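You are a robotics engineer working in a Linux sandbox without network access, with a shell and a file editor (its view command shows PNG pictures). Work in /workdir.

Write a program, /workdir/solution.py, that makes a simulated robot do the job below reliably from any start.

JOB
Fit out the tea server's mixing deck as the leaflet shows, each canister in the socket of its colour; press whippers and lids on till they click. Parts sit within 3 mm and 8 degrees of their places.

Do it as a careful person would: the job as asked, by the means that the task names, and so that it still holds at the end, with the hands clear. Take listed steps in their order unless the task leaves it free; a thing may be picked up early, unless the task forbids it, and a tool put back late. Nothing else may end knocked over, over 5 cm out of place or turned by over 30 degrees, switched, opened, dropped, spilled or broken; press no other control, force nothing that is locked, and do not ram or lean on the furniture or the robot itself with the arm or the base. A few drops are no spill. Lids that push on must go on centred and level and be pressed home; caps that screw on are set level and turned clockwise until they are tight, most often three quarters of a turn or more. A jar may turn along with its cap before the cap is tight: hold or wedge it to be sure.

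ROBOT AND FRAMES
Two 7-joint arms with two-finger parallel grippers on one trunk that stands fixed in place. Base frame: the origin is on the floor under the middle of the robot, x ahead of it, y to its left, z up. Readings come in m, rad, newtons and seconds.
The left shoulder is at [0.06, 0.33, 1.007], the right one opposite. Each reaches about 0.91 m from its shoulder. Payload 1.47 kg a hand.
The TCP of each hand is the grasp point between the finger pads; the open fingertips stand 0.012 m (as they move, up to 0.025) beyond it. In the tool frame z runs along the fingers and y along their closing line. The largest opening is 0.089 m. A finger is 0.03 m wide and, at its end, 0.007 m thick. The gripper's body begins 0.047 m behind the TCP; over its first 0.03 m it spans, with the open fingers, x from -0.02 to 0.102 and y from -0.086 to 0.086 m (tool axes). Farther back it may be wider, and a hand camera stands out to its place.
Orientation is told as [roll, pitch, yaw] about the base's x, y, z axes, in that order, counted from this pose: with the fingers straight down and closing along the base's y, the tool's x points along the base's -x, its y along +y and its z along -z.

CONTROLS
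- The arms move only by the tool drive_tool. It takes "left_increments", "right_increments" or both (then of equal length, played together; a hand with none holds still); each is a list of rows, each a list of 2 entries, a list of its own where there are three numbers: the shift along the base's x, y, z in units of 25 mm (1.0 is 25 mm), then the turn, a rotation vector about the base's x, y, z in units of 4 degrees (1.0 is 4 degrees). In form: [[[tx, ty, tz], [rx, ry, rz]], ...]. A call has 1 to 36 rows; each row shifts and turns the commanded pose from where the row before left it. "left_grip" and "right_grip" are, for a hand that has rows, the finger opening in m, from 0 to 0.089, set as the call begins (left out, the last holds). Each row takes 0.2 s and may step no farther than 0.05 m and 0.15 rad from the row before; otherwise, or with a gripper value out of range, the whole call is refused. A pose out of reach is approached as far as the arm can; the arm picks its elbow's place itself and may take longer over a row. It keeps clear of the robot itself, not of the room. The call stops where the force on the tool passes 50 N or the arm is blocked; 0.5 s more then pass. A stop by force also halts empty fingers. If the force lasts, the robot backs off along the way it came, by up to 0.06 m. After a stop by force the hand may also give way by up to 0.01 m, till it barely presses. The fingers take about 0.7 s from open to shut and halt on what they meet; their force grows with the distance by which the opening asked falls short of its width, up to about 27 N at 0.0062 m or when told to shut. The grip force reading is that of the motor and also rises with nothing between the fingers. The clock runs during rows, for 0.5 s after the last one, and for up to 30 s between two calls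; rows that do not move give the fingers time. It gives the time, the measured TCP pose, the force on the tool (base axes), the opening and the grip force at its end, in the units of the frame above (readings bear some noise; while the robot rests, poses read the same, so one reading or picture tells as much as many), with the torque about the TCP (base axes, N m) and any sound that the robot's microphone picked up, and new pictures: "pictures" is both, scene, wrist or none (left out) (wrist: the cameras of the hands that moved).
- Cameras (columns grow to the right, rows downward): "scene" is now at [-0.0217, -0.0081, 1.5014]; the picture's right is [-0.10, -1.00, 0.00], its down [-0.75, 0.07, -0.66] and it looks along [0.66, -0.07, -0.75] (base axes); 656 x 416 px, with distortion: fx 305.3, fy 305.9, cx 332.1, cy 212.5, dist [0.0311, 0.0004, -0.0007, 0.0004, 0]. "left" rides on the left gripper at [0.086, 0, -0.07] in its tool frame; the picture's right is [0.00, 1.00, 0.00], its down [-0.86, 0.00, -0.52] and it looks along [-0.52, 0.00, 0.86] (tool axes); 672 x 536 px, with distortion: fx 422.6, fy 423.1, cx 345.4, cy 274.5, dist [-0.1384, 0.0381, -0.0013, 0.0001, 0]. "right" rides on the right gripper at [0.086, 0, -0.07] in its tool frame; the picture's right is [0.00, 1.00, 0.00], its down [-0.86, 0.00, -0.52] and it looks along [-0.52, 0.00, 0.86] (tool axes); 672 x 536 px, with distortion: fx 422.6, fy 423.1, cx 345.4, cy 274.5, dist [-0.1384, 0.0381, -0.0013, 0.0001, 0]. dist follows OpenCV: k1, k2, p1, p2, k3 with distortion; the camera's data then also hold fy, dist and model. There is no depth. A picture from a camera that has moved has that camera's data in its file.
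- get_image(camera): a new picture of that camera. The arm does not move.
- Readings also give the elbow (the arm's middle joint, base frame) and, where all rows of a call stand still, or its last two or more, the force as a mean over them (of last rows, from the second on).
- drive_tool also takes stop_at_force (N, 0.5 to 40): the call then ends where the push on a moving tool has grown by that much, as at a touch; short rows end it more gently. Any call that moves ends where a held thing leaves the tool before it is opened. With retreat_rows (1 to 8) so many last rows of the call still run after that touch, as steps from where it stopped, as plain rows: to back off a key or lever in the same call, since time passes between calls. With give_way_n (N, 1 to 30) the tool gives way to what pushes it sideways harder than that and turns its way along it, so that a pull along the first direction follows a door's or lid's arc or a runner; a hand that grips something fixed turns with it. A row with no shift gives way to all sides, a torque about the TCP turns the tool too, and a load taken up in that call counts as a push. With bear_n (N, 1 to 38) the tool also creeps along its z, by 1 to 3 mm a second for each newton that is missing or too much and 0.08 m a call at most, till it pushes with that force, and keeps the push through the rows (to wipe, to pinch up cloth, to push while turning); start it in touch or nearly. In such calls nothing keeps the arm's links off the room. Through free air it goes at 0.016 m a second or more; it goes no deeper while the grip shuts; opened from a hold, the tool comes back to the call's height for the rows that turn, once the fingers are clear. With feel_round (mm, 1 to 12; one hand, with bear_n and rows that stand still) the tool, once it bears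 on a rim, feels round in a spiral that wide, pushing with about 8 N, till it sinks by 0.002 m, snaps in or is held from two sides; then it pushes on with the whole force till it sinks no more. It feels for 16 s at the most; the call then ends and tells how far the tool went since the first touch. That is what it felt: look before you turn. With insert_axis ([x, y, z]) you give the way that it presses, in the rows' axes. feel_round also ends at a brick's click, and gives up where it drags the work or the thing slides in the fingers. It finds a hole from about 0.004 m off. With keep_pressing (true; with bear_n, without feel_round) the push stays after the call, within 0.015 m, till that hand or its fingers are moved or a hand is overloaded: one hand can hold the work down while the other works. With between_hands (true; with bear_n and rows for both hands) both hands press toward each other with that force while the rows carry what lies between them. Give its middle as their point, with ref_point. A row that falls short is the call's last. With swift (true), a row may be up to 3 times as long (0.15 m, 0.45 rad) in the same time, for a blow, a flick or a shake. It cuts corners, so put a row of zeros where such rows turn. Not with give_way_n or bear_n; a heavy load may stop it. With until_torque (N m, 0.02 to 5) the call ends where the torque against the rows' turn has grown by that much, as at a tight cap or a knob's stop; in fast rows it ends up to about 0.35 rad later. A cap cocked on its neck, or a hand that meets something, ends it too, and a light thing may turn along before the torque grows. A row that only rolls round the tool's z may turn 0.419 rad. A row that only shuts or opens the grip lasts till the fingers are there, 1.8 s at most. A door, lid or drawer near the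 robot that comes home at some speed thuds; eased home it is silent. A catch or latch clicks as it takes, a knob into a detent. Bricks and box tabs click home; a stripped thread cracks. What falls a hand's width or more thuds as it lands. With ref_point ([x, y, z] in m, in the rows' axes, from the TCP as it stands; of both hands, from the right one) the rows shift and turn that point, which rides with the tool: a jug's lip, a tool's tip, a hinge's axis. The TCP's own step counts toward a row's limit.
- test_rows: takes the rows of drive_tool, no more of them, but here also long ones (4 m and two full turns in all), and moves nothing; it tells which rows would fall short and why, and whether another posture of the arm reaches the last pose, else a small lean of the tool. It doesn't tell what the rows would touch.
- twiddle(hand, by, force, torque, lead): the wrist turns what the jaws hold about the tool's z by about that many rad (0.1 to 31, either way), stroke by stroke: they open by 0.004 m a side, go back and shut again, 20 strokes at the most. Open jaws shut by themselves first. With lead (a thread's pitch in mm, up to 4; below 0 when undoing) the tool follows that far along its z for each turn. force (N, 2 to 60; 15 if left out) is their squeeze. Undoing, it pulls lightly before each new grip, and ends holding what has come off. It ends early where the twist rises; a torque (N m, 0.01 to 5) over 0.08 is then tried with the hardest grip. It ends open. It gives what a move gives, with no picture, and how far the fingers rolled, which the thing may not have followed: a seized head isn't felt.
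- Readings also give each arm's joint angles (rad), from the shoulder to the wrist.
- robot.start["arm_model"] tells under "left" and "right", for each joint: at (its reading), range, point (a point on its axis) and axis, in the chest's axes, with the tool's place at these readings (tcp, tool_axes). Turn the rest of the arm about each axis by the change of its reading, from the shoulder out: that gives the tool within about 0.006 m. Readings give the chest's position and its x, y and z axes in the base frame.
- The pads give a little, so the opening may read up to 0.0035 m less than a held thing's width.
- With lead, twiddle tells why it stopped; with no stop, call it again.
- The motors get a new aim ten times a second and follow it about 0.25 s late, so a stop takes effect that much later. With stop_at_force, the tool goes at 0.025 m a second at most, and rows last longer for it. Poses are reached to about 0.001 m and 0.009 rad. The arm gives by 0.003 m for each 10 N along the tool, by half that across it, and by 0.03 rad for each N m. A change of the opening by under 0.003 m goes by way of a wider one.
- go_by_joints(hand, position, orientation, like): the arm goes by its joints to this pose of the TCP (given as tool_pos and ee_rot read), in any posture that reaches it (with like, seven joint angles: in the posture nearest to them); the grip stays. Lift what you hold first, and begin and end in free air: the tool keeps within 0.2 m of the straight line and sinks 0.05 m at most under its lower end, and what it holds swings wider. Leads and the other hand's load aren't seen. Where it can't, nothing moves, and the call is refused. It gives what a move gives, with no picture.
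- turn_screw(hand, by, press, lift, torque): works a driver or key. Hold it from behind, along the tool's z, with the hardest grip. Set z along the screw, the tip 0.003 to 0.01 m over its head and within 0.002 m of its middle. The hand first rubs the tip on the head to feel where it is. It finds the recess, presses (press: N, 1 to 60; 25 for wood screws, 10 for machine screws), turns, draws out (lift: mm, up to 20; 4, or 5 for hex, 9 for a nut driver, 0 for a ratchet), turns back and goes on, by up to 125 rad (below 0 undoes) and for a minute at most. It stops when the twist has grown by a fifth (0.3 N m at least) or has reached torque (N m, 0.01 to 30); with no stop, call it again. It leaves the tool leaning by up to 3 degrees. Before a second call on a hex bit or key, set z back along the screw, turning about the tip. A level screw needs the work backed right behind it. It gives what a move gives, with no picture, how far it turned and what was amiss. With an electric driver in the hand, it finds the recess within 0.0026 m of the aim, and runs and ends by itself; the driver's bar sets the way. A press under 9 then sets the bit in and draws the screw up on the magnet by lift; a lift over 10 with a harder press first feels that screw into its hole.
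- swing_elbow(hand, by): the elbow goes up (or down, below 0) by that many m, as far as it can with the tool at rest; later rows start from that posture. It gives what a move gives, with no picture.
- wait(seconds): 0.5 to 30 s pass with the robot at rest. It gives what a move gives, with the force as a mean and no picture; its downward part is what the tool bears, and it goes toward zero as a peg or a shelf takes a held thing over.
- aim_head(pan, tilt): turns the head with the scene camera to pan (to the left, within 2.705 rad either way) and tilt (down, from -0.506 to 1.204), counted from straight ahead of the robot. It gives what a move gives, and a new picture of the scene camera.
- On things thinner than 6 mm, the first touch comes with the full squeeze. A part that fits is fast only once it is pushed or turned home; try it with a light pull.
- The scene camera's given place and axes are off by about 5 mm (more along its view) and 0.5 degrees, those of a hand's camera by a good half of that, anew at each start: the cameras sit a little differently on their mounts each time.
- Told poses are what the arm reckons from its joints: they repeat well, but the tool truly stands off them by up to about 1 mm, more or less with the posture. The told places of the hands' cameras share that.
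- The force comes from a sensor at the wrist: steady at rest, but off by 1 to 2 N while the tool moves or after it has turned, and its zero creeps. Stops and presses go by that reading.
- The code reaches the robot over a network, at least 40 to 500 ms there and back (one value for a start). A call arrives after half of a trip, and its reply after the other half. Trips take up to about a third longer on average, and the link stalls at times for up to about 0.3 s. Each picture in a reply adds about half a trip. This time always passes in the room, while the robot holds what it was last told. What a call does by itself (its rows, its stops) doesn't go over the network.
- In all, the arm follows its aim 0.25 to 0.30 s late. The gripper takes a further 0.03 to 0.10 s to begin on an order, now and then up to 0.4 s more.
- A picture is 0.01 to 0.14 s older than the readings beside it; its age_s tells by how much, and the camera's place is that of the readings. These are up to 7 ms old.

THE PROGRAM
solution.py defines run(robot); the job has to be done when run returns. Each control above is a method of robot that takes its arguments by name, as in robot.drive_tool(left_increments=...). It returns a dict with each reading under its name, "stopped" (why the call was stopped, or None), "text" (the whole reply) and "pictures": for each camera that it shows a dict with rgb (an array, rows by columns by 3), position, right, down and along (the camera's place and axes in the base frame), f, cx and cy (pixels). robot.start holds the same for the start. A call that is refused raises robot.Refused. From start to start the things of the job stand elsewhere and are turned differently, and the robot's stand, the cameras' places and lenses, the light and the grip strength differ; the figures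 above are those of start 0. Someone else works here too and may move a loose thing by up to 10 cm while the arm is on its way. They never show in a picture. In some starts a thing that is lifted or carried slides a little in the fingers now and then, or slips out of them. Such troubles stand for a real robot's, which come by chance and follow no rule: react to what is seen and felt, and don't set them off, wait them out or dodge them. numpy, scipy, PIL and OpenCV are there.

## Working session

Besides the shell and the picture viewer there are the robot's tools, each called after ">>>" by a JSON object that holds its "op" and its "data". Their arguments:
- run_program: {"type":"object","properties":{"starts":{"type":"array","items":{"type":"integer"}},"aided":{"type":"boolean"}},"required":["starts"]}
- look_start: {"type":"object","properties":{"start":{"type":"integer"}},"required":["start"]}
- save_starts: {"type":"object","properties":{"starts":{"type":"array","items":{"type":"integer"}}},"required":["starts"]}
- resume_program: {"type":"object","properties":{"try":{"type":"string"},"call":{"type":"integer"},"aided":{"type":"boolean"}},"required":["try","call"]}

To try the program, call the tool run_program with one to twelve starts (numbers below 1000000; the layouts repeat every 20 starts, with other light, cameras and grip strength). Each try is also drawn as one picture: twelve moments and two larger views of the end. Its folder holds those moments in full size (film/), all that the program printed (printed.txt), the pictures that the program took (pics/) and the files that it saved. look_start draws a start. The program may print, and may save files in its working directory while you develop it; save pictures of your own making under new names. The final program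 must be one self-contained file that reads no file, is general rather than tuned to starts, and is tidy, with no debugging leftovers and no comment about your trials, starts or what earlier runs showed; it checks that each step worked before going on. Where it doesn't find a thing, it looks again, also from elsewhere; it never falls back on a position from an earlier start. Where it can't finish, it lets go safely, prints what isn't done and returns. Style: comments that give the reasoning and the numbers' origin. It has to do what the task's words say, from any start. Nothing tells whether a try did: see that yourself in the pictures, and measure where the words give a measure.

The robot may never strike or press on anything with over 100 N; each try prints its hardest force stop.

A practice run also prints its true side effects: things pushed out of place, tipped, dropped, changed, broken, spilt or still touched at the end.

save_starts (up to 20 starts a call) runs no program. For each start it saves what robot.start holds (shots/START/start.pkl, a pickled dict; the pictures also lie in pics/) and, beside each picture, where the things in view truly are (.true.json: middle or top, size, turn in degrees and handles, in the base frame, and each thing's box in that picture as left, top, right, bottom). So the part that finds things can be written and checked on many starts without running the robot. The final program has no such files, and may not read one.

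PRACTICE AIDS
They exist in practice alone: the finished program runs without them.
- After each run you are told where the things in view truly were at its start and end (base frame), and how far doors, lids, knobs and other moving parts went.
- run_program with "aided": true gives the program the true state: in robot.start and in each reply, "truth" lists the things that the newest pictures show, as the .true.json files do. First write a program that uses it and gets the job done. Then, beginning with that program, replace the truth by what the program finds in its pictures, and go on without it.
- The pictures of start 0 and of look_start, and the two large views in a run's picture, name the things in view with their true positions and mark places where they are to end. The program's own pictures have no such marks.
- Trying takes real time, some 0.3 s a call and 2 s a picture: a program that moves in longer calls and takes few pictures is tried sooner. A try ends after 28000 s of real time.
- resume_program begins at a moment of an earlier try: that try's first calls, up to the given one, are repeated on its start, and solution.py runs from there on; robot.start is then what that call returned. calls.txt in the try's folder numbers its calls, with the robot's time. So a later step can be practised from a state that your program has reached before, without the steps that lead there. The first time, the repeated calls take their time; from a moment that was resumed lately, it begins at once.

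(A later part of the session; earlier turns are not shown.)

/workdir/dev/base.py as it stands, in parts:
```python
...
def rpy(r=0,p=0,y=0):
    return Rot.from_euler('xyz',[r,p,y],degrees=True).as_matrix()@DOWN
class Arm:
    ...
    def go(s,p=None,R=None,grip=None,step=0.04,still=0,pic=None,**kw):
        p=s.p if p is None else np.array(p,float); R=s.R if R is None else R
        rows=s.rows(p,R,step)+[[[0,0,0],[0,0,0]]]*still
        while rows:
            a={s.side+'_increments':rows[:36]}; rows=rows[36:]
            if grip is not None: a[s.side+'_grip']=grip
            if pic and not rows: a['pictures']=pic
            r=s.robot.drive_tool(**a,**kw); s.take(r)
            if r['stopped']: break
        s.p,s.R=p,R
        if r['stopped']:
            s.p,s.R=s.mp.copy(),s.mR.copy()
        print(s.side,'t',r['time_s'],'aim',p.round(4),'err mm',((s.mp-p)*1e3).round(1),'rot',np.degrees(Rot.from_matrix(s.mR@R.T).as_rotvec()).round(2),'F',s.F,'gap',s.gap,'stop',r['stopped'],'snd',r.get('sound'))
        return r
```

```bash
cd /workdir; python3 -c "
import pickle,numpy as np
from scipy.spatial.transform import Rotation as Rot
np.set_printoptions(precision=4,suppress=True,linewidth=200)
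D=np.diag([-1.,1,-1])
for s in range(0,20,2):
    st=pickle.load(open(f'shots/{s}/start.pkl','rb'))
    for h in ('left','right'):
        c=st['pictures'][h]; R=Rot.from_euler('xyz',st[h+'_ee_rot']).as_matrix()@D
        print(s,h,R.T@(c['position']-st[h+'_tool_pos']),R.T@c['along'],R.T@c['right'],c['f'],c['fy'],c['cx'],c['cy'],c['dist'],c['rgb'].shape)
    c=st['pictures']['scene'];print('   ',c['position'],c['f'],c['dist'],c['rgb'].shape)
"; python3 -c "
from PIL import Image
import pickle
W=Image.new('RGB',(5*400,4*260))
for s in range(20):
    st=pickle.load(open(f'/workdir/shots/{s}/start.pkl','rb'))
    im=Image.fromarray(st['pictures']['left' if s%2 else 'right']['rgb']).rotate(180).resize((400,319)).crop((0,0,400,260))
    W.paste(im,((s%5)*400,(s//5)*260))
W.save('/workdir/pics/a.png')
"
```

```text
0 left [ 0.0854 -0.0008 -0.0698] [-0.5162  0.0023  0.8565] [ 0.0006  1.     -0.0022] 422.6 423.1 345.4 274.5 [-0.1384  0.0381 -0.0013  0.0001  0.    ] (536, 672, 3)
0 right [ 0.0865 -0.0009 -0.0686] [-0.516   0.0028  0.8566] [ 0.0012  1.     -0.0027] 422.6 423.1 345.4 274.5 [-0.1384  0.0381 -0.0013  0.0001  0.    ] (536, 672, 3)
    [-0.0217 -0.0081  1.5014] 305.3 [ 0.0311  0.0004 -0.0007  0.0004  0.    ] (416, 656, 3)
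2 left [ 0.0859 -0.0005 -0.07  ] [-0.5173 -0.002   0.8558] [-0.0008  1.      0.0019] 422.6 423.1 345.4 274.5 [-0.1384  0.0381 -0.0013  0.0001  0.    ] (536, 672, 3)
2 right [ 0.0867 -0.0011 -0.0687] [-0.5155 -0.0004  0.857 ] [0.0004 1.     0.0007] 422.6 423.1 345.4 274.5 [-0.1384  0.0381 -0.0013  0.0001  0.    ] (536, 672, 3)
    [-0.0221  0.0036  1.5004] 323.8 [ 0.0311  0.0004 -0.0007  0.0004  0.    ] (416, 656, 3)
4 left [ 0.0857  0.0008 -0.0695] [-0.5176 -0.0007  0.8557] [-0.0021  1.     -0.0004] 422.6 423.1 345.4 274.5 [-0.1384  0.0381 -0.0013  0.0001  0.    ] (536, 672, 3)
4 right [ 0.0853 -0.0004 -0.0688] [-0.517 -0.     0.856] [-0.001   1.     -0.0005] 422.6 423.1 345.4 274.5 [-0.1384  0.0381 -0.0013  0.0001  0.    ] (536, 672, 3)
    [-0.0225  0.0028  1.4998] 293.6 [ 0.0311  0.0004 -0.0007  0.0004  0.    ] (416, 656, 3)
6 left [ 0.0855  0.0007 -0.07  ] [-0.5167 -0.0014  0.8561] [-0.0006  1.      0.0014] 422.6 423.1 345.4 274.5 [-0.1384  0.0381 -0.0013  0.0001  0.    ] (536, 672, 3)
6 right [ 0.0855 -0.0004 -0.0687] [-0.5177 -0.001   0.8556] [0.0002 1.     0.0011] 422.6 423.1 345.4 274.5 [-0.1384  0.0381 -0.0013  0.0001  0.    ] (536, 672, 3)
    [-0.0219  0.0003  1.5006] 280.0 [ 0.0311  0.0004 -0.0007  0.0004  0.    ] (416, 656, 3)
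8 left [ 0.0855  0.0005 -0.0697] [-0.5172 -0.0006  0.8559] [0.0004 1.     0.0009] 422.6 423.1 345.4 274.5 [-0.1384  0.0381 -0.0013  0.0001  0.    ] (536, 672, 3)
8 right [ 0.0855 -0.0005 -0.0687] [-0.5181  0.      0.8553] [-0.0002  1.     -0.0001] 422.6 423.1 345.4 274.5 [-0.1384  0.0381 -0.0013  0.0001  0.    ] (536, 672, 3)
    [-0.0213 -0.0012  1.5014] 258.9 [ 0.0311  0.0004 -0.0007  0.0004  0.    ] (416, 656, 3)
10 left [ 0.087   0.0006 -0.0698] [-0.5178 -0.0007  0.8555] [0.0009 1.     0.0014] 422.6 423.1 345.4 274.5 [-0.1384  0.0381 -0.0013  0.0001  0.    ] (536, 672, 3)
10 right [ 0.0857  0.0004 -0.069 ] [-0.5174 -0.0013  0.8557] [0.0002 1.     0.0017] 422.6 423.1 345.4 274.5 [-0.1384  0.0381 -0.0013  0.0001  0.    ] (536, 672, 3)
    [-0.0233 -0.0119  1.5   ] 283.3 [ 0.0311  0.0004 -0.0007  0.0004  0.    ] (416, 656, 3)
12 left [ 0.0873  0.0006 -0.07  ] [-0.5178  0.0005  0.8555] [ 0.      1.     -0.0007] 422.6 423.1 345.4 274.5 [-0.1384  0.0381 -0.0013  0.0001  0.    ] (536, 672, 3)
12 right [ 0.0855  0.001  -0.0686] [-0.5179  0.0001  0.8555] [0.0001 1.     0.    ] 422.6 423.1 345.4 274.5 [-0.1384  0.0381 -0.0013  0.0001  0.    ] (536, 672, 3)
    [-0.0229 -0.0212  1.5034] 297.7 [ 0.0311  0.0004 -0.0007  0.0004  0.    ] (416, 656, 3)
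14 left [ 0.0856 -0.0005 -0.0699] [-0.5158 -0.0012  0.8567] [-0.0002  1.      0.0012] 422.6 423.1 345.4 274.5 [-0.1384  0.0381 -0.0013  0.0001  0.    ] (536, 672, 3)
14 right [ 0.0865 -0.0006 -0.069 ] [-0.5159 -0.0009  0.8567] [0.0001 1.     0.001 ] 422.6 423.1 345.4 274.5 [-0.1384  0.0381 -0.0013  0.0001  0.    ] (536, 672, 3)
    [-0.021  -0.0003  1.5005] 293.8 [ 0.0311  0.0004 -0.0007  0.0004  0.    ] (416, 656, 3)
16 left [ 0.0855  0.0009 -0.0701] [-0.5168  0.0008  0.8561] [-0.0002  1.     -0.001 ] 422.6 423.1 345.4 274.5 [-0.1384  0.0381 -0.0013  0.0001  0.    ] (536, 672, 3)
16 right [ 0.0856 -0.0005 -0.0685] [-0.5168  0.0005  0.8561] [-0.0005  1.     -0.0009] 422.6 423.1 345.4 274.5 [-0.1384  0.0381 -0.0013  0.0001  0.    ] (536, 672, 3)
    [-0.0217  0.002   1.5009] 291.5 [ 0.0311  0.0004 -0.0007  0.0004  0.    ] (416, 656, 3)
18 left [ 0.0864  0.0005 -0.0698] [-0.5182 -0.0003  0.8553] [-0.0001  1.      0.0003] 422.6 423.1 345.4 274.5 [-0.1384  0.0381 -0.0013  0.0001  0.    ] (536, 672, 3)
18 right [ 0.0869  0.0003 -0.068 ] [-0.518  -0.001   0.8553] [-0.0013  1.      0.0003] 422.6 423.1 345.4 274.5 [-0.1384  0.0381 -0.0013  0.0001  0.    ] (536, 672, 3)
    [-0.0213  0.0028  1.5017] 305.2 [ 0.0311  0.0004 -0.0007  0.0004  0.    ] (416, 656, 3)
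```

View /workdir/pics/a.png

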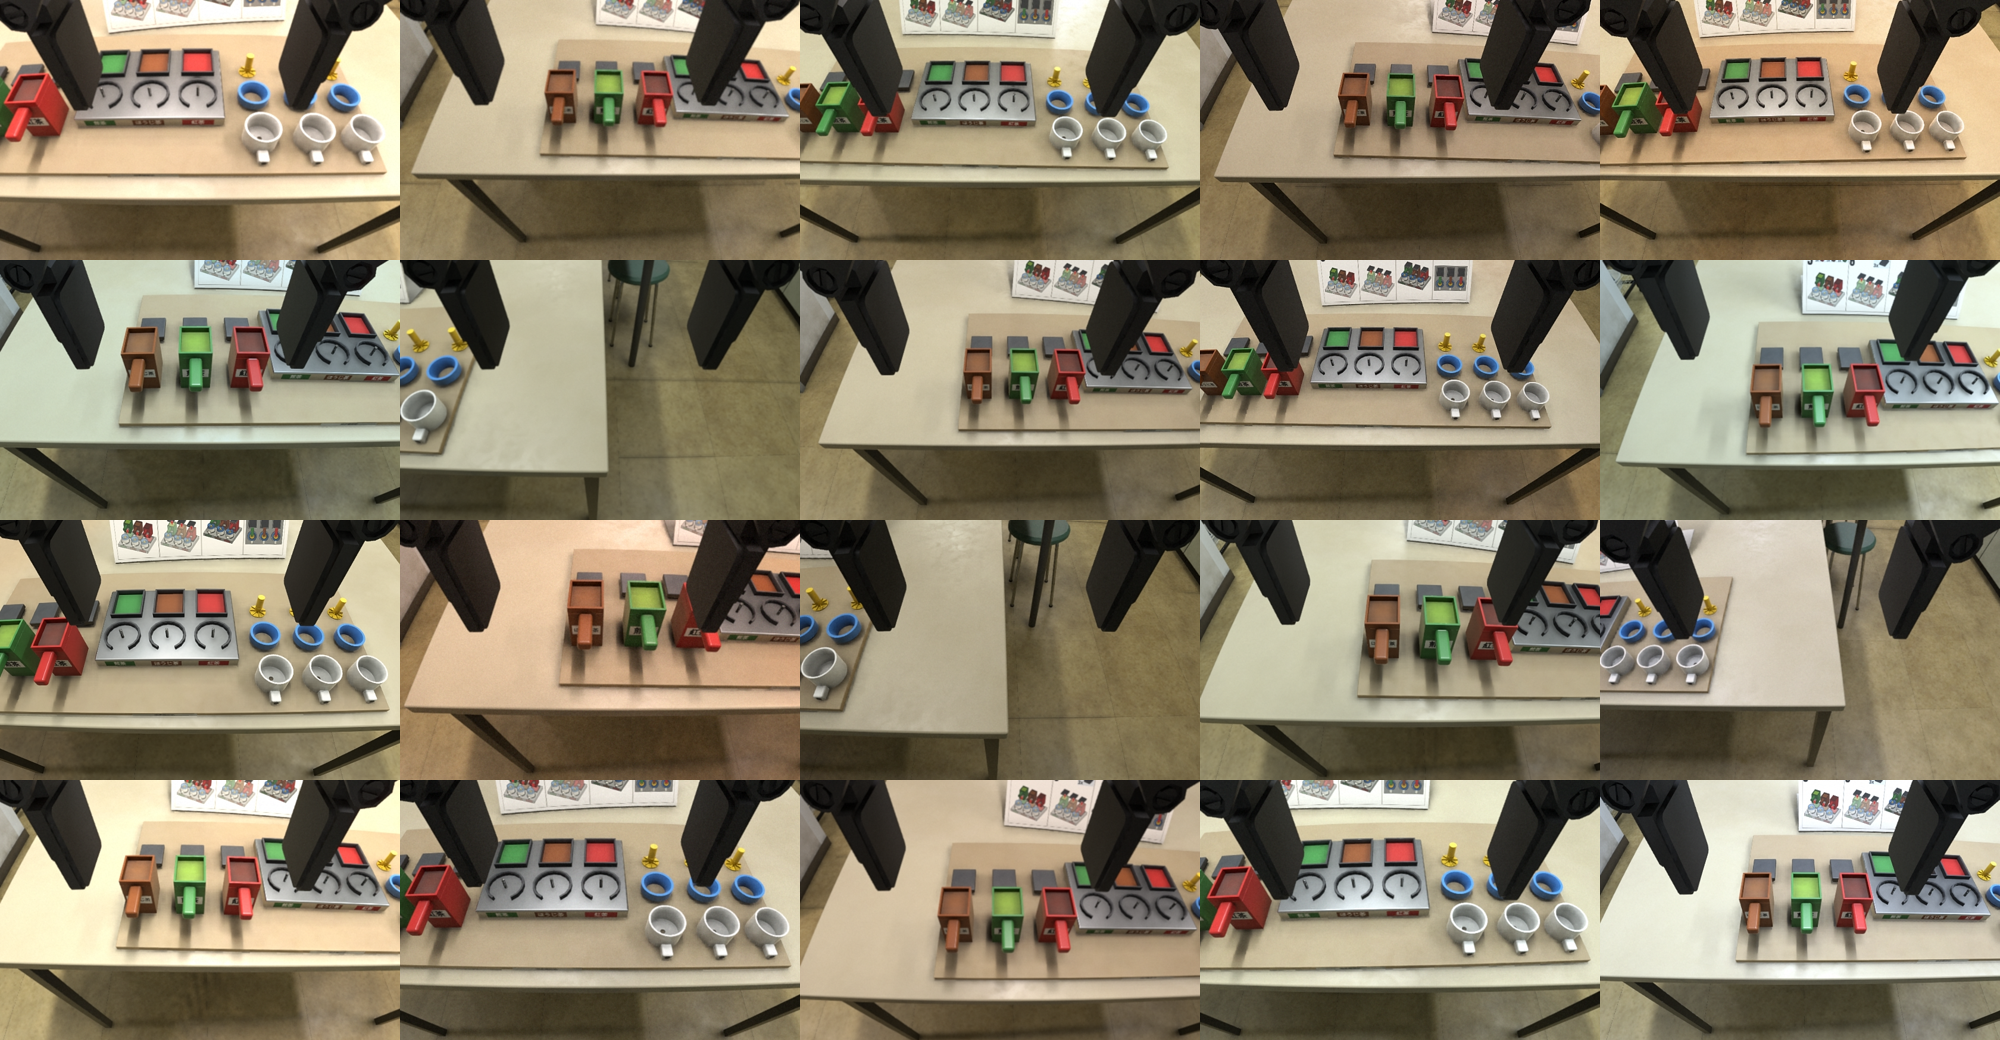

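```bash
cd /workdir; python3 - <<'E'
s=open('dev/base.py').read()
s=s.replace("""        if r['stopped']:
            s.p,s.R=s.mp.copy(),s.mR.copy()
""","""        if np.linalg.norm(s.mp-p)>0.004 and not r['stopped']: print('SHORT',[l for l in r['text'].split('\\n') if not l.startswith(('left_','right_','chest','head','time'))])
        if r['stopped'] or np.linalg.norm(s.mp-p)>0.004:
            s.p,s.R=s.mp.copy(),s.mR.copy()
""").replace("'stop',r['stopped'],","'stop',(r['stopped'] or '')[:70],")
open('dev/base.py','w').write(s)
E
cat dev/base.py > solution.py; cat >> solution.py <<'E'
def run(robot):
    L=Arm(robot,'left'); R=Arm(robot,'right')
    L.go([0.40,0.40,1.05],rpy()); R.go([0.45,-0.35,1.05],rpy())
    jobs=[(R,L,[0.583,-0.202,0.786],0.068),(R,L,[0.738,-0.202,0.799],0.04),(R,L,[0.667,-0.202,0.783],0.068),
          (L,R,[0.73,0.138,0.783],0.064),(L,R,[0.6195,0.138,0.825],0.064)]
    for A,B,p,g in jobs:
        sg=1 if A is R else -1
        p=np.array(p); up=np.array([p[0],p[1],0.93])
        A.go(up,rpy(),grip=g); A.go(p,step=0.02,still=2,pic='wrist')
        A.go(grip=0.0,still=4,pic='wrist'); print('GRIP',A.gap,A.r[A.side+'_grip_force'])
        A.go(up,step=0.02,still=2,pic='wrist')
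        H=np.array([0.62,-0.05*sg,1.02]); A.go(H)
        home=B.p.copy()
        for pitch in (-59,-85):
            Rv=rpy(0,pitch,-20*sg); along=Rv@[-0.517,0,0.856]
            cam=H+[0,0,-0.035]-along*0.175
            B.go(cam-Rv@[0.086,0,-0.07],Rv,still=3,pic='wrist')
        B.go(home,rpy())
        A.go(up); A.go(p+[0,0,0.0005],step=0.02); A.go(grip=g,still=2); A.go(up)
        A.go([0.45,-0.35*sg,1.05])
E
```

```text
(no output)
```

>>> {"op": "run_program", "data": {"starts": [0]}}

```text
start 0: the program ran to its end; ended at 160 s after 67 calls; force stops 0; side effects: none; picture: runs/005_start0/film.png
truly, at the start (base frame, m): mixing deck middle [0.695, -0.03, 0.77], turned -90.0 degrees; mixing bowl middle [0.574, -0.202, 0.767], turned -90.0 degrees; blue funnel middle [0.667, -0.202, 0.76], turned -90.0 degrees; green canister middle [0.594, 0.22, 0.791], turned -90.0 degrees; mixing bowl middle [0.574, -0.284, 0.767], turned -90.0 degrees; blue funnel middle [0.667, -0.284, 0.76], turned -90.0 degrees; brown canister middle [0.594, 0.302, 0.791], turned -90.0 degrees; mixing bowl middle [0.574, -0.366, 0.767], turned -90.0 degrees; blue funnel middle [0.667, -0.366, 0.76], turned -90.0 degrees; red canister middle [0.594, 0.138, 0.791], turned -90.0 degrees; yellow whipper middle [0.738, -0.202, 0.769], turned -90.0 degrees; canister lid middle [0.73, 0.138, 0.758], turned -90.0 degrees; yellow whipper middle [0.738, -0.284, 0.769], turned -90.0 degrees; canister lid middle [0.73, 0.22, 0.758], turned -90.0 degrees; yellow whipper middle [0.738, -0.366, 0.769], turned -90.0 degrees; canister lid middle [0.73, 0.302, 0.758], turned -90.0 degrees
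truly, at the end (base frame, m): mixing deck middle [0.695, -0.03, 0.77], turned -90.0 degrees; mixing bowl middle [0.575, -0.201, 0.767], turned -90.0 degrees; blue funnel middle [0.667, -0.202, 0.76], turned -90.0 degrees; green canister middle [0.594, 0.22, 0.791], turned -90.0 degrees; mixing bowl middle [0.574, -0.284, 0.767], turned -90.0 degrees; blue funnel middle [0.667, -0.284, 0.76], turned -90.0 degrees; brown canister middle [0.594, 0.302, 0.791], turned -90.0 degrees; mixing bowl middle [0.574, -0.366, 0.767], turned -90.0 degrees; blue funnel middle [0.667, -0.366, 0.76], turned -90.0 degrees; red canister middle [0.598, 0.138, 0.791], turned -90.0 degrees; yellow whipper middle [0.813, -0.23, 0.769], turned -34.0 degrees; canister lid middle [0.729, 0.138, 0.758], turned -90.0 degrees; yellow whipper middle [0.738, -0.284, 0.769], turned -90.0 degrees; canister lid middle [0.73, 0.22, 0.758], turned -90.0 degrees; yellow whipper middle [0.738, -0.366, 0.769], turned -90.0 degrees; canister lid middle [0.73, 0.302, 0.758], turned -90.0 degrees
0.0678 stop  snd None
right t 119.3 aim [ 0.45 -0.35  1.05] err mm [0.6 0.4 0.5] rot [ 0.   -0.11  0.52] F [ 0.6 -0.3  0.9] gap 0.0678 stop  snd None
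left t 121.7 aim [0.73  0.138 0.93 ] err mm [-0.8 -1.1  0.7] rot [0.   0.29 0.  ] F [-0.1  0.3  0. ] gap 0.048 stop  snd None
left t 124.1 aim [0.73   0.138  0.7835] err mm [-1.6 -1.3  0.9] rot [0.   0.29 0.  ] F [ 0.   0.2 -0.1] gap 0.048 stop  snd None
left t 126.3 aim [0.73   0.138  0.7835] err mm [-1.4 -1.8  0.2] rot [0.   0.29 0.  ] F [-0.1  0.1 -0.2] gap 0.064 stop  snd None
left t 128.5 aim [0.73  0.138 0.93 ] err mm [-1.1 -1.2  0. ] rot [-0.11  0.29  0.  ] F [-0.1  0.1 -0.1] gap 0.064 stop  snd None
left t 132.0 aim [0.45 0.35 1.05] err mm [-0.6 -1.3  0.9] rot [-0.11  0.23  0.  ] F [-0.3 -0.2 -0.3] gap 0.064 stop  snd None
left t 135.0 aim [0.6195 0.138  0.93  ] err mm [-0.9 -0.4  1.5] rot [0.   0.23 0.  ] F [-0.3  0.   0. ] gap 0.064 stop  snd None
left t 138.0 aim [0.6195 0.138  0.825 ] err mm [-0.6 -1.2  0.1] rot [0.   0.29 0.  ] F [-0.3  0.   0.1] gap 0.064 stop  snd None
left t 140.1 aim [0.6195 0.138  0.825 ] err mm [-0.7 -1.4  0.1] rot [0.   0.29 0.  ] F [-0.2  0.   0. ] gap 0.048 stop  snd None
GRIP 0.048 26.9
left t 142.4 aim [0.6195 0.138  0.93  ] err mm [-0.7 -1.3  0.6] rot [0.   0.29 0.  ] F [ 0.3 -0.1 -1.6] gap 0.048 stop  snd None
left t 143.8 aim [0.62 0.05 1.02] err mm [-1.  -0.9 -0.4] rot [ 0.11  0.29 -0.  ] F [-0.2  0.3 -1.6] gap 0.048 stop  snd None
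right t 147.1 aim [0.5536 0.0258 1.0223] err mm [ 0.4  1.1 -1.4] rot [-0.32  0.11  0.36] F [-2.7 -1.6  1.3] gap 0.0704 stop  snd None
right t 149.1 aim [0.5449 0.0227 0.9875] err mm [ 1.7 -0.4 -0.8] rot [-0.07  0.25  0.28] F [-0.1 -1.9  2.4] gap 0.0694 stop  snd None
right t 152.4 aim [ 0.45 -0.35  1.05] err mm [ 0.7  0.3 -0.2] rot [ 0.11 -0.11  0.4 ] F [ 0.4 -0.1  0.7] gap 0.0678 stop  snd None
left t 153.8 aim [0.6195 0.138  0.93  ] err mm [-1.  -1.4  0.8] rot [-0.11  0.17  0.  ] F [-0.5 -0.3 -1.3] gap 0.048 stop  snd None
left t 155.6 aim [0.6195 0.138  0.8255] err mm [-0.8 -1.2  1. ] rot [-0.11  0.17  0.  ] F [ 0.2  0.4 -0.6] gap 0.048 stop  snd None
left t 157.0 aim [0.6195 0.138  0.8255] err mm [-0.8 -1.2  0. ] rot [0.   0.17 0.  ] F [-0.1 -0.2 -0.1] gap 0.0643 stop  snd None
left t 158.2 aim [0.6195 0.138  0.93  ] err mm [-1.8 -1.   0.4] rot [-0.11  0.17  0.  ] F [-0.3  0.2 -0.1] gap 0.0643 stop  snd None
left t 160.4 aim [0.45 0.35 1.05] err mm [-1.1 -1.1  0.2] rot [-0.11  0.11 -0.11] F [-0.3 -0.2 -0.2] gap 0.0643 stop  snd None
```

```bash
cd /workdir; grep "GRIP\|SHORT\|stop s" runs/005_start0/printed.txt | cut -c1-300; ls runs/005_start0/pics | grep png | tr '\n' ' '
```

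```text
GRIP 0.0541 27.0
SHORT ["right joints allow a turn about the tool's z of: [6.283, -0.698]"]
SHORT ["right joints allow a turn about the tool's z of: [6.283, -0.175]"]
GRIP 0.0 22.3
GRIP 0.0541 27.0
GRIP 0.048 27.0
GRIP 0.048 26.9
000_left.png 000_right.png 000_scene.png 005_right.png 006_right.png 007_right.png 010_left.png 012_left.png 023_right.png 024_right.png 025_right.png 028_left.png 030_left.png 041_right.png 042_right.png 044_right.png 047_left.png 048_left.png 060_left.png 061_left.png 063_left.png 065_right.png 067_right.png 077_left.png 079_left.png 080_left.png 082_right.png 084_right.png 
```

```bash
cd /workdir/runs/005_start0; sed -n 14,30p printed.txt | cut -c1-150;  python3 -c "
from PIL import Image
W=Image.new('RGB',(500*4,400*3))
for i,f in enumerate(['010_left','012_left','047_left','048_left','065_right','067_right','082_right','084_right']):
    W.paste(Image.open(f'pics/{f}.png').rotate(180).crop((172,120,482,368)).resize((500,400),Image.BICUBIC),(500*(i%4),400*(i//4)))
for i,f in enumerate(['007_right','023_right','063_left','080_left']):
    W.paste(Image.open(f'pics/{f}.png').rotate(180).resize((500,400),Image.BICUBIC),(500*(i%4),800))
W.save('/workdir/pics/a.png')
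"
```

```text
right t 26.9 aim [ 0.583  -0.202   0.7865] err mm [3.2 0.3 8.4] rot [ 0.11 -0.4  -0.11] F [ 0.2 -1.6 11.8] gap 0.0541 stop  snd None
right t 29.2 aim [ 0.5862 -0.2017  0.7949] err mm [0. 0. 0.] rot [0. 0. 0.] F [0.4 0.  0.3] gap 0.0678 stop  snd None
SHORT ["right joints allow a turn about the tool's z of: [6.283, -0.175]"]
right t 30.6 aim [ 0.583 -0.202  0.93 ] err mm [-3.1 -0.1 -8.6] rot [ 0.    0.52 -0.11] F [ 0.4  0.  -0.2] gap 0.0678 stop  snd None
right t 32.6 aim [ 0.45 -0.35  1.05] err mm [0.4 0.6 0.6] rot [ 0.11 -0.11  0.11] F [0.4 0.1 0.3] gap 0.0678 stop  snd None
right t 35.9 aim [ 0.738 -0.202  0.93 ] err mm [ 0.2  1.2 -0.5] rot [ 0.11 -0.11  0.29] F [0.5 0.5 0.5] gap 0.04 stop  snd None
right t 38.3 aim [ 0.738 -0.202  0.799] err mm [0.7 0.1 0.7] rot [ 0.11 -0.11  0.23] F [0.2 0.1 0.3] gap 0.04 stop  snd None
right t 40.4 aim [ 0.738 -0.202  0.799] err mm [0.6 0.1 0.7] rot [ 0.11 -0.11  0.23] F [0.3 0.2 0.3] gap 0.0 stop  snd None
GRIP 0.0 22.3
right t 42.9 aim [ 0.738 -0.202  0.93 ] err mm [0.3 0.3 1.2] rot [ 0.11 -0.11  0.23] F [0.3 0.  0.2] gap 0.0 stop  snd None
right t 44.9 aim [ 0.62 -0.05  1.02] err mm [0.4 0.3 0.7] rot [ 0.12 -0.23  0.23] F [0.3 0.2 0. ] gap 0.0 stop  snd None
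left t 48.5 aim [ 0.5536 -0.0258  1.0223] err mm [-0.4 -1.  -0.4] rot [0.16 0.17 0.04] F [ 1.5  0.2 -1.1] gap 0.089 stop  snd None
left t 50.6 aim [ 0.5449 -0.0227  0.9875] err mm [-0.  -0.2  0. ] rot [ 0.3   0.22 -0.12] F [ 2.2  0.1 -1.6] gap 0.089 stop  snd None
left t 53.7 aim [0.4  0.4  1.05] err mm [-1.4 -1.5  0.5] rot [-0.23  0.17 -0.29] F [ 0.1  0.9 -0.3] gap 0.089 stop  snd None
right t 55.5 aim [ 0.738 -0.202  0.93 ] err mm [0.7 0.6 0.9] rot [0.17 0.   0.29] F [0.3 0.  0.7] gap 0.0 stop  snd None
right t 57.6 aim [ 0.738  -0.202   0.7995] err mm [0.1 0.4 0.1] rot [0.11 0.   0.23] F [0.5 0.  0.8] gap 0.0 stop  snd None
right t 59.2 aim [ 0.738  -0.202   0.7995] err mm [0.2 0.  1.6] rot [ 0.11 -0.11  0.23] F [0.4 0.1 0.5] gap 0.04 stop  snd None
```

View /workdir/pics/a.png

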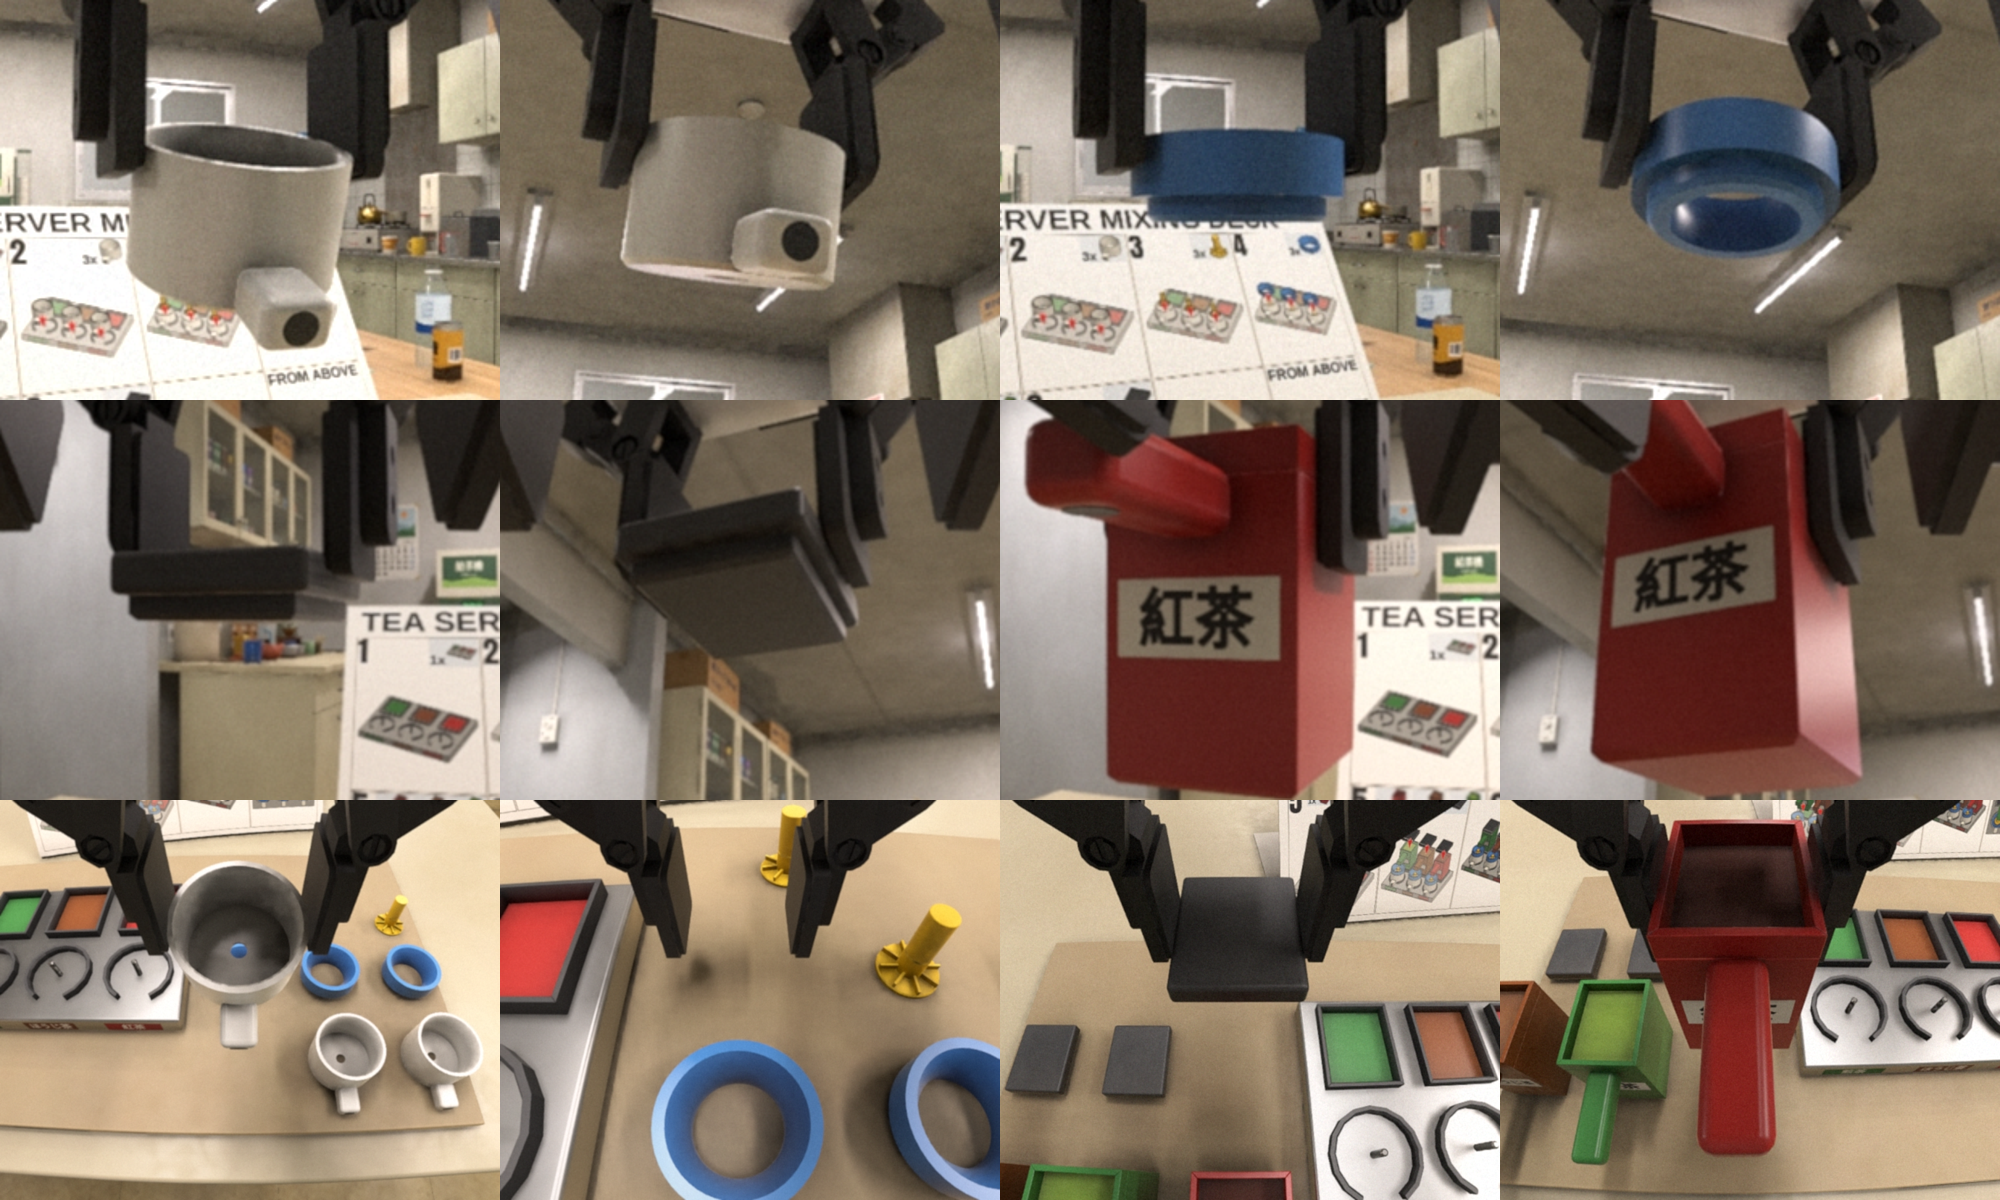

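```bash
cd /workdir; cat > dev/util.py <<'E'
import json, numpy as np, cv2
from PIL import Image, ImageDraw
np.set_printoptions(precision=4,suppress=True,linewidth=200)
def load(path):
    path=path.replace('.png','')
    d=json.load(open(path+'.json')); d['rgb']=np.array(Image.open(path+'.png').convert('RGB'))
    for k in ('position','right','down','along','dist'): d[k]=np.array(d[k],float)
    return d
def proj(d,P):
    q=(np.asarray(P,float)-d['position'])@np.array([d['right'],d['down'],d['along']]).T
    x,y=q[...,0]/q[...,2],q[...,1]/q[...,2]; k1,k2,p1,p2,k3=d['dist']; r=x*x+y*y; g=1+r*(k1+r*(k2+r*k3))
    return np.stack([d['f']*(x*g+2*p1*x*y+p2*(r+2*x*x))+d['cx'],d['fy']*(y*g+p1*(r+2*y*y)+2*p2*x*y)+d['cy']],-1)
def rect(d,o,u,v,w,h,s=8,grid=10,gamma=1.0):
    """picture on the plane o+u*a+v*b, a in +-w, b in +-h (mm), s px/mm"""
    a,b=np.meshgrid((np.arange(2*w*s)+.5)/s-w,(np.arange(2*h*s)+.5)/s-h)
    P=np.array(o)+1e-3*(a[...,None]*u+b[...,None]*v); m=proj(d,P).astype(np.float32)
    im=cv2.remap(d['rgb'],m[...,0],m[...,1],cv2.INTER_CUBIC); im=(255*(im/255.)**gamma).astype(np.uint8)
    for g in range(-(w//grid)*grid,w+1,grid):
        for k in range(-(h//grid)*grid,h+1,grid): cv2.circle(im,(int((g+w)*s),int((k+h)*s)),3 if g==0==k else 1,(255,0,255),-1)
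    return im
def tile(ims,cols,path,size=None):
    if size: ims=[cv2.resize(i,size,interpolation=cv2.INTER_AREA if i.shape[1]>size[0] else cv2.INTER_CUBIC) for i in ims]
    h=max(i.shape[0] for i in ims); w=max(i.shape[1] for i in ims)
    W=np.zeros((h*-(-len(ims)//cols),w*cols,3),np.uint8)
    for n,i in enumerate(ims): W[h*(n//cols):h*(n//cols)+i.shape[0],w*(n%cols):w*(n%cols)+i.shape[1]]=i
    Image.fromarray(W).save(path)
E
cd dev; python3 -c "
from util import *
U=np.array([0,-1,0]);V=np.array([-1,0,0])
a=load('../runs/004_start0/pics/033_right'); b=load('../runs/004_start0/pics/032_right'); c=load('../runs/003_start0/pics/009_right')
tile([rect(a,[.695,-.03,.78],U,V,45,90,6,gamma=.7),rect(b,[.695,-.03,.78],U,V,45,90,6,gamma=.7),rect(c,[.695,-.03,.78],U,V,45,90,6,gamma=.7)],3,'../pics/a.png')
print(a['position'],b['position'],c['position'])
"
```

```text
[ 0.6234 -0.032   0.948 ] [ 0.6226 -0.0313  0.9228] [ 0.5533 -0.031   0.9088]
```

View /workdir/pics/a.png

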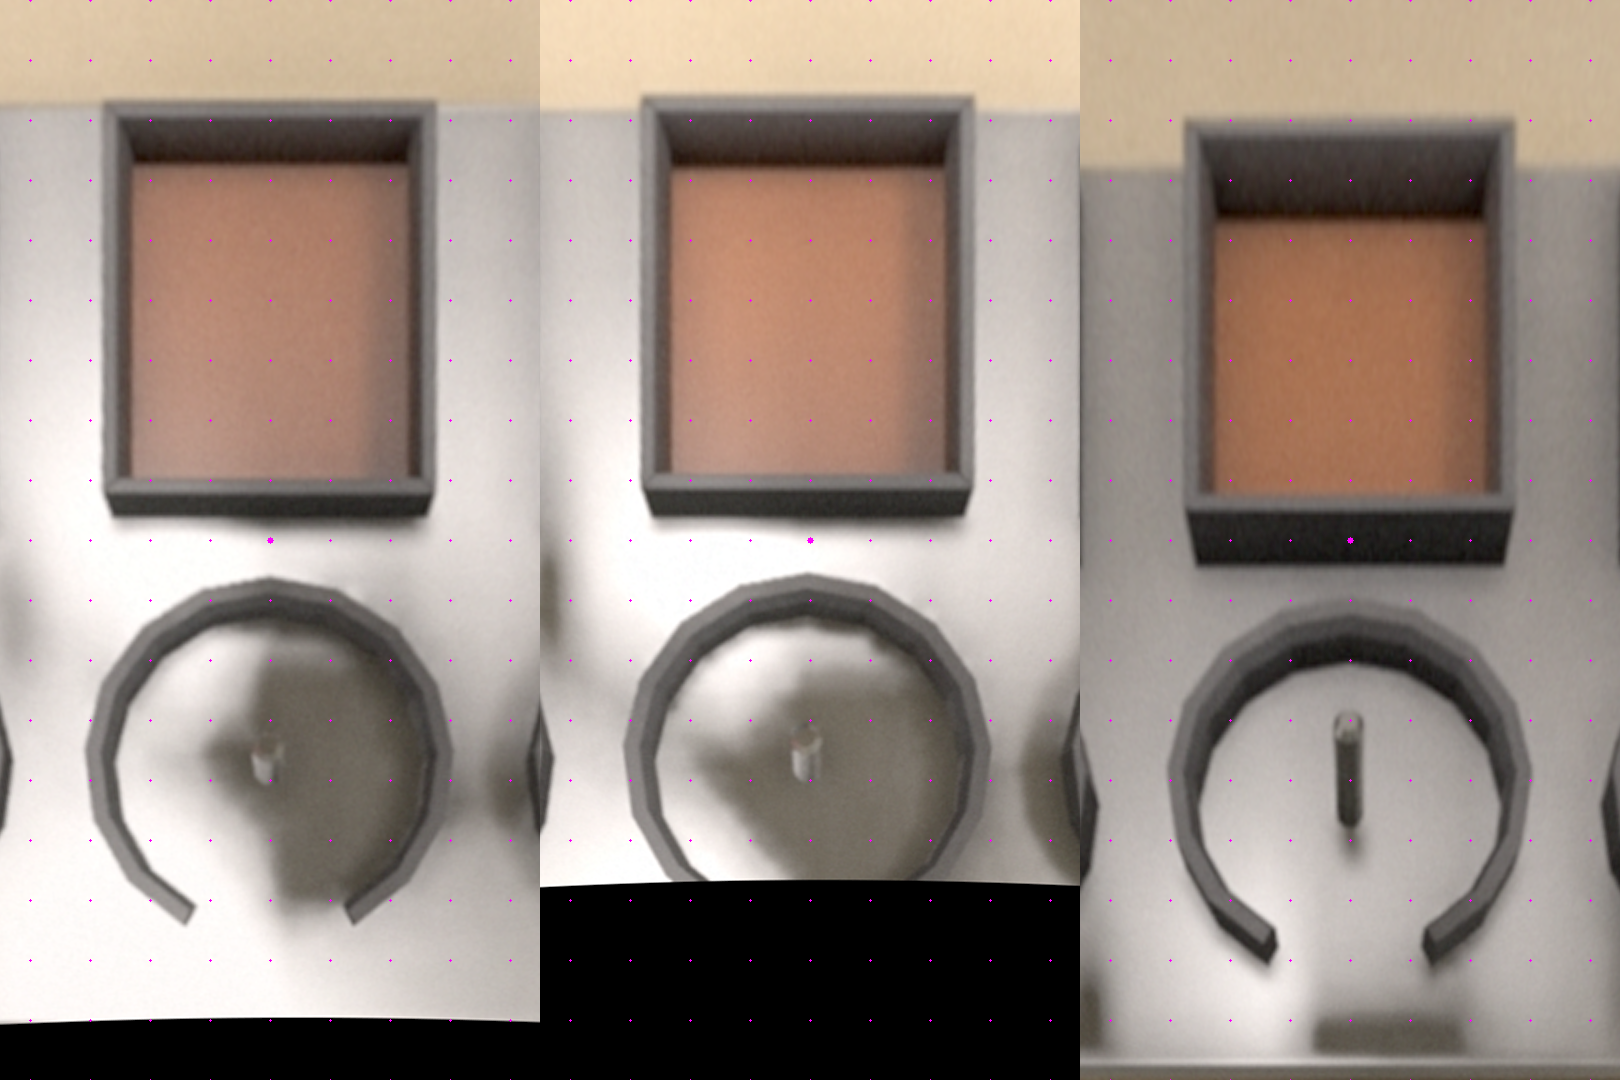

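```bash
cd /workdir; cat dev/base.py > solution.py; cat >> solution.py <<'E'
def run(robot):
    import builtins
    L=Arm(robot,'left'); R=Arm(robot,'right'); out=[]
    T=robot.start['truth']; d=[t for t in T if t['name']=='mixing deck'][0]; dx,dy=d['centre'][0]-0.695,d['centre'][1]+0.03
    def snap(A,tag,p,Rm,grip=None):
        A.go(np.array(p)+[dx,dy,0],Rm,grip=grip,still=1)
        r=robot.get_image(camera=A.side)
        out.append(dict(tag=tag,side=A.side,pic=r['pictures'][A.side],r={k:v for k,v in A.r.items() if k not in('pictures',)},r2={k:v for k,v in r.items() if k not in('pictures',)}))
    L.go([0.45,0.42,1.03],rpy()); R.go([0.5,-0.3,1.03],rpy())
    snap(R,'bowls',[0.57,-0.284,0.83],rpy())
    snap(R,'bowls',[0.62,-0.24,0.85],rpy(0,-10,-30))
    snap(R,'bowls',[0.56,-0.284,0.84],rpy(0,-25,0))
    snap(R,'funnels',[0.67,-0.284,0.83],rpy())
    snap(R,'whippers',[0.738,-0.284,0.83],rpy(0,-5,0))
    snap(R,'whippers',[0.72,-0.284,0.85],rpy(0,-30,-20))
    snap(R,'deck',[0.66,-0.03,0.90],rpy(0,-5,0))
    snap(R,'deck',[0.66,-0.03,0.85],rpy(0,-10,0))
    snap(R,'deck',[0.66,-0.03,0.89],rpy(0,-30,0))
    snap(R,'deck',[0.68,-0.03,0.90],rpy(0,-10,-35))
    snap(R,'deck',[0.68,-0.03,0.89],rpy(0,-15,25))
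    snap(R,'deck',[0.68,-0.10,0.88],rpy(0,-10,0))
    snap(R,'deck',[0.68,0.03,0.90],rpy(0,-15,0))
    for g in (0.089,0.068,0.054,0.048,0.03,0.012): snap(R,'fingers',[0.62,-0.56,0.86] if g<0.089 else [0.62,-0.56,0.90],rpy(),g)
    R.go([0.5,-0.35,1.03],rpy(),grip=0.089)
    snap(L,'cans',[0.60,0.22,0.90],rpy())
    snap(L,'cans',[0.62,0.22,0.92],rpy(0,-25,0))
    snap(L,'cans',[0.63,0.22,0.90],rpy(0,-10,35))
    snap(L,'cans',[0.66,0.22,0.91],rpy(0,0,-20))
    snap(L,'lids',[0.74,0.22,0.87],rpy(0,-5,0))
    snap(L,'lids',[0.76,0.22,0.87],rpy(0,-15,25))
    snap(L,'deck',[0.68,0.03,0.90],rpy(0,-15,0))
    snap(L,'deck',[0.66,-0.03,0.88],rpy(0,-20,0))
    snap(L,'deck',[0.66,-0.02,0.90],rpy(0,-15,-25))
    snap(L,'deck',[0.66,0.0,0.92],rpy(0,-20,25))
    L.go([0.45,0.35,1.03],rpy())
    pickle.dump(dict(views=out,truth=T),open('data.pkl','wb'))
    ws=[t for t in out[4]['r2']['truth'] if 'whipper' in t['name']]
    p=np.array(ws[0]['centre']);p[2]=0.799; up=np.array([p[0],p[1],0.9])
    R.go(up,rpy(),grip=0.04); R.go(p,step=0.02,still=2,pic='wrist'); R.go(grip=0.0,still=4); print('GRIP',R.gap)
    R.go(up,step=0.02,still=2,pic='wrist'); H=np.array([0.62,-0.05,1.02]); R.go(H)
    for pitch in (-59,-90):
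        Rv=rpy(0,pitch,-20); along=Rv@[-0.517,0,0.856]
        L.go(H+[0,0,-0.04]-along*0.16-Rv@[0.086,0,-0.07],Rv,still=3,pic='wrist')
    L.go([0.45,0.35,1.03],rpy()); R.go(up); R.go(p,step=0.02); R.go(grip=0.04,still=2); R.go(up)
E
```

```text
(no output)
```

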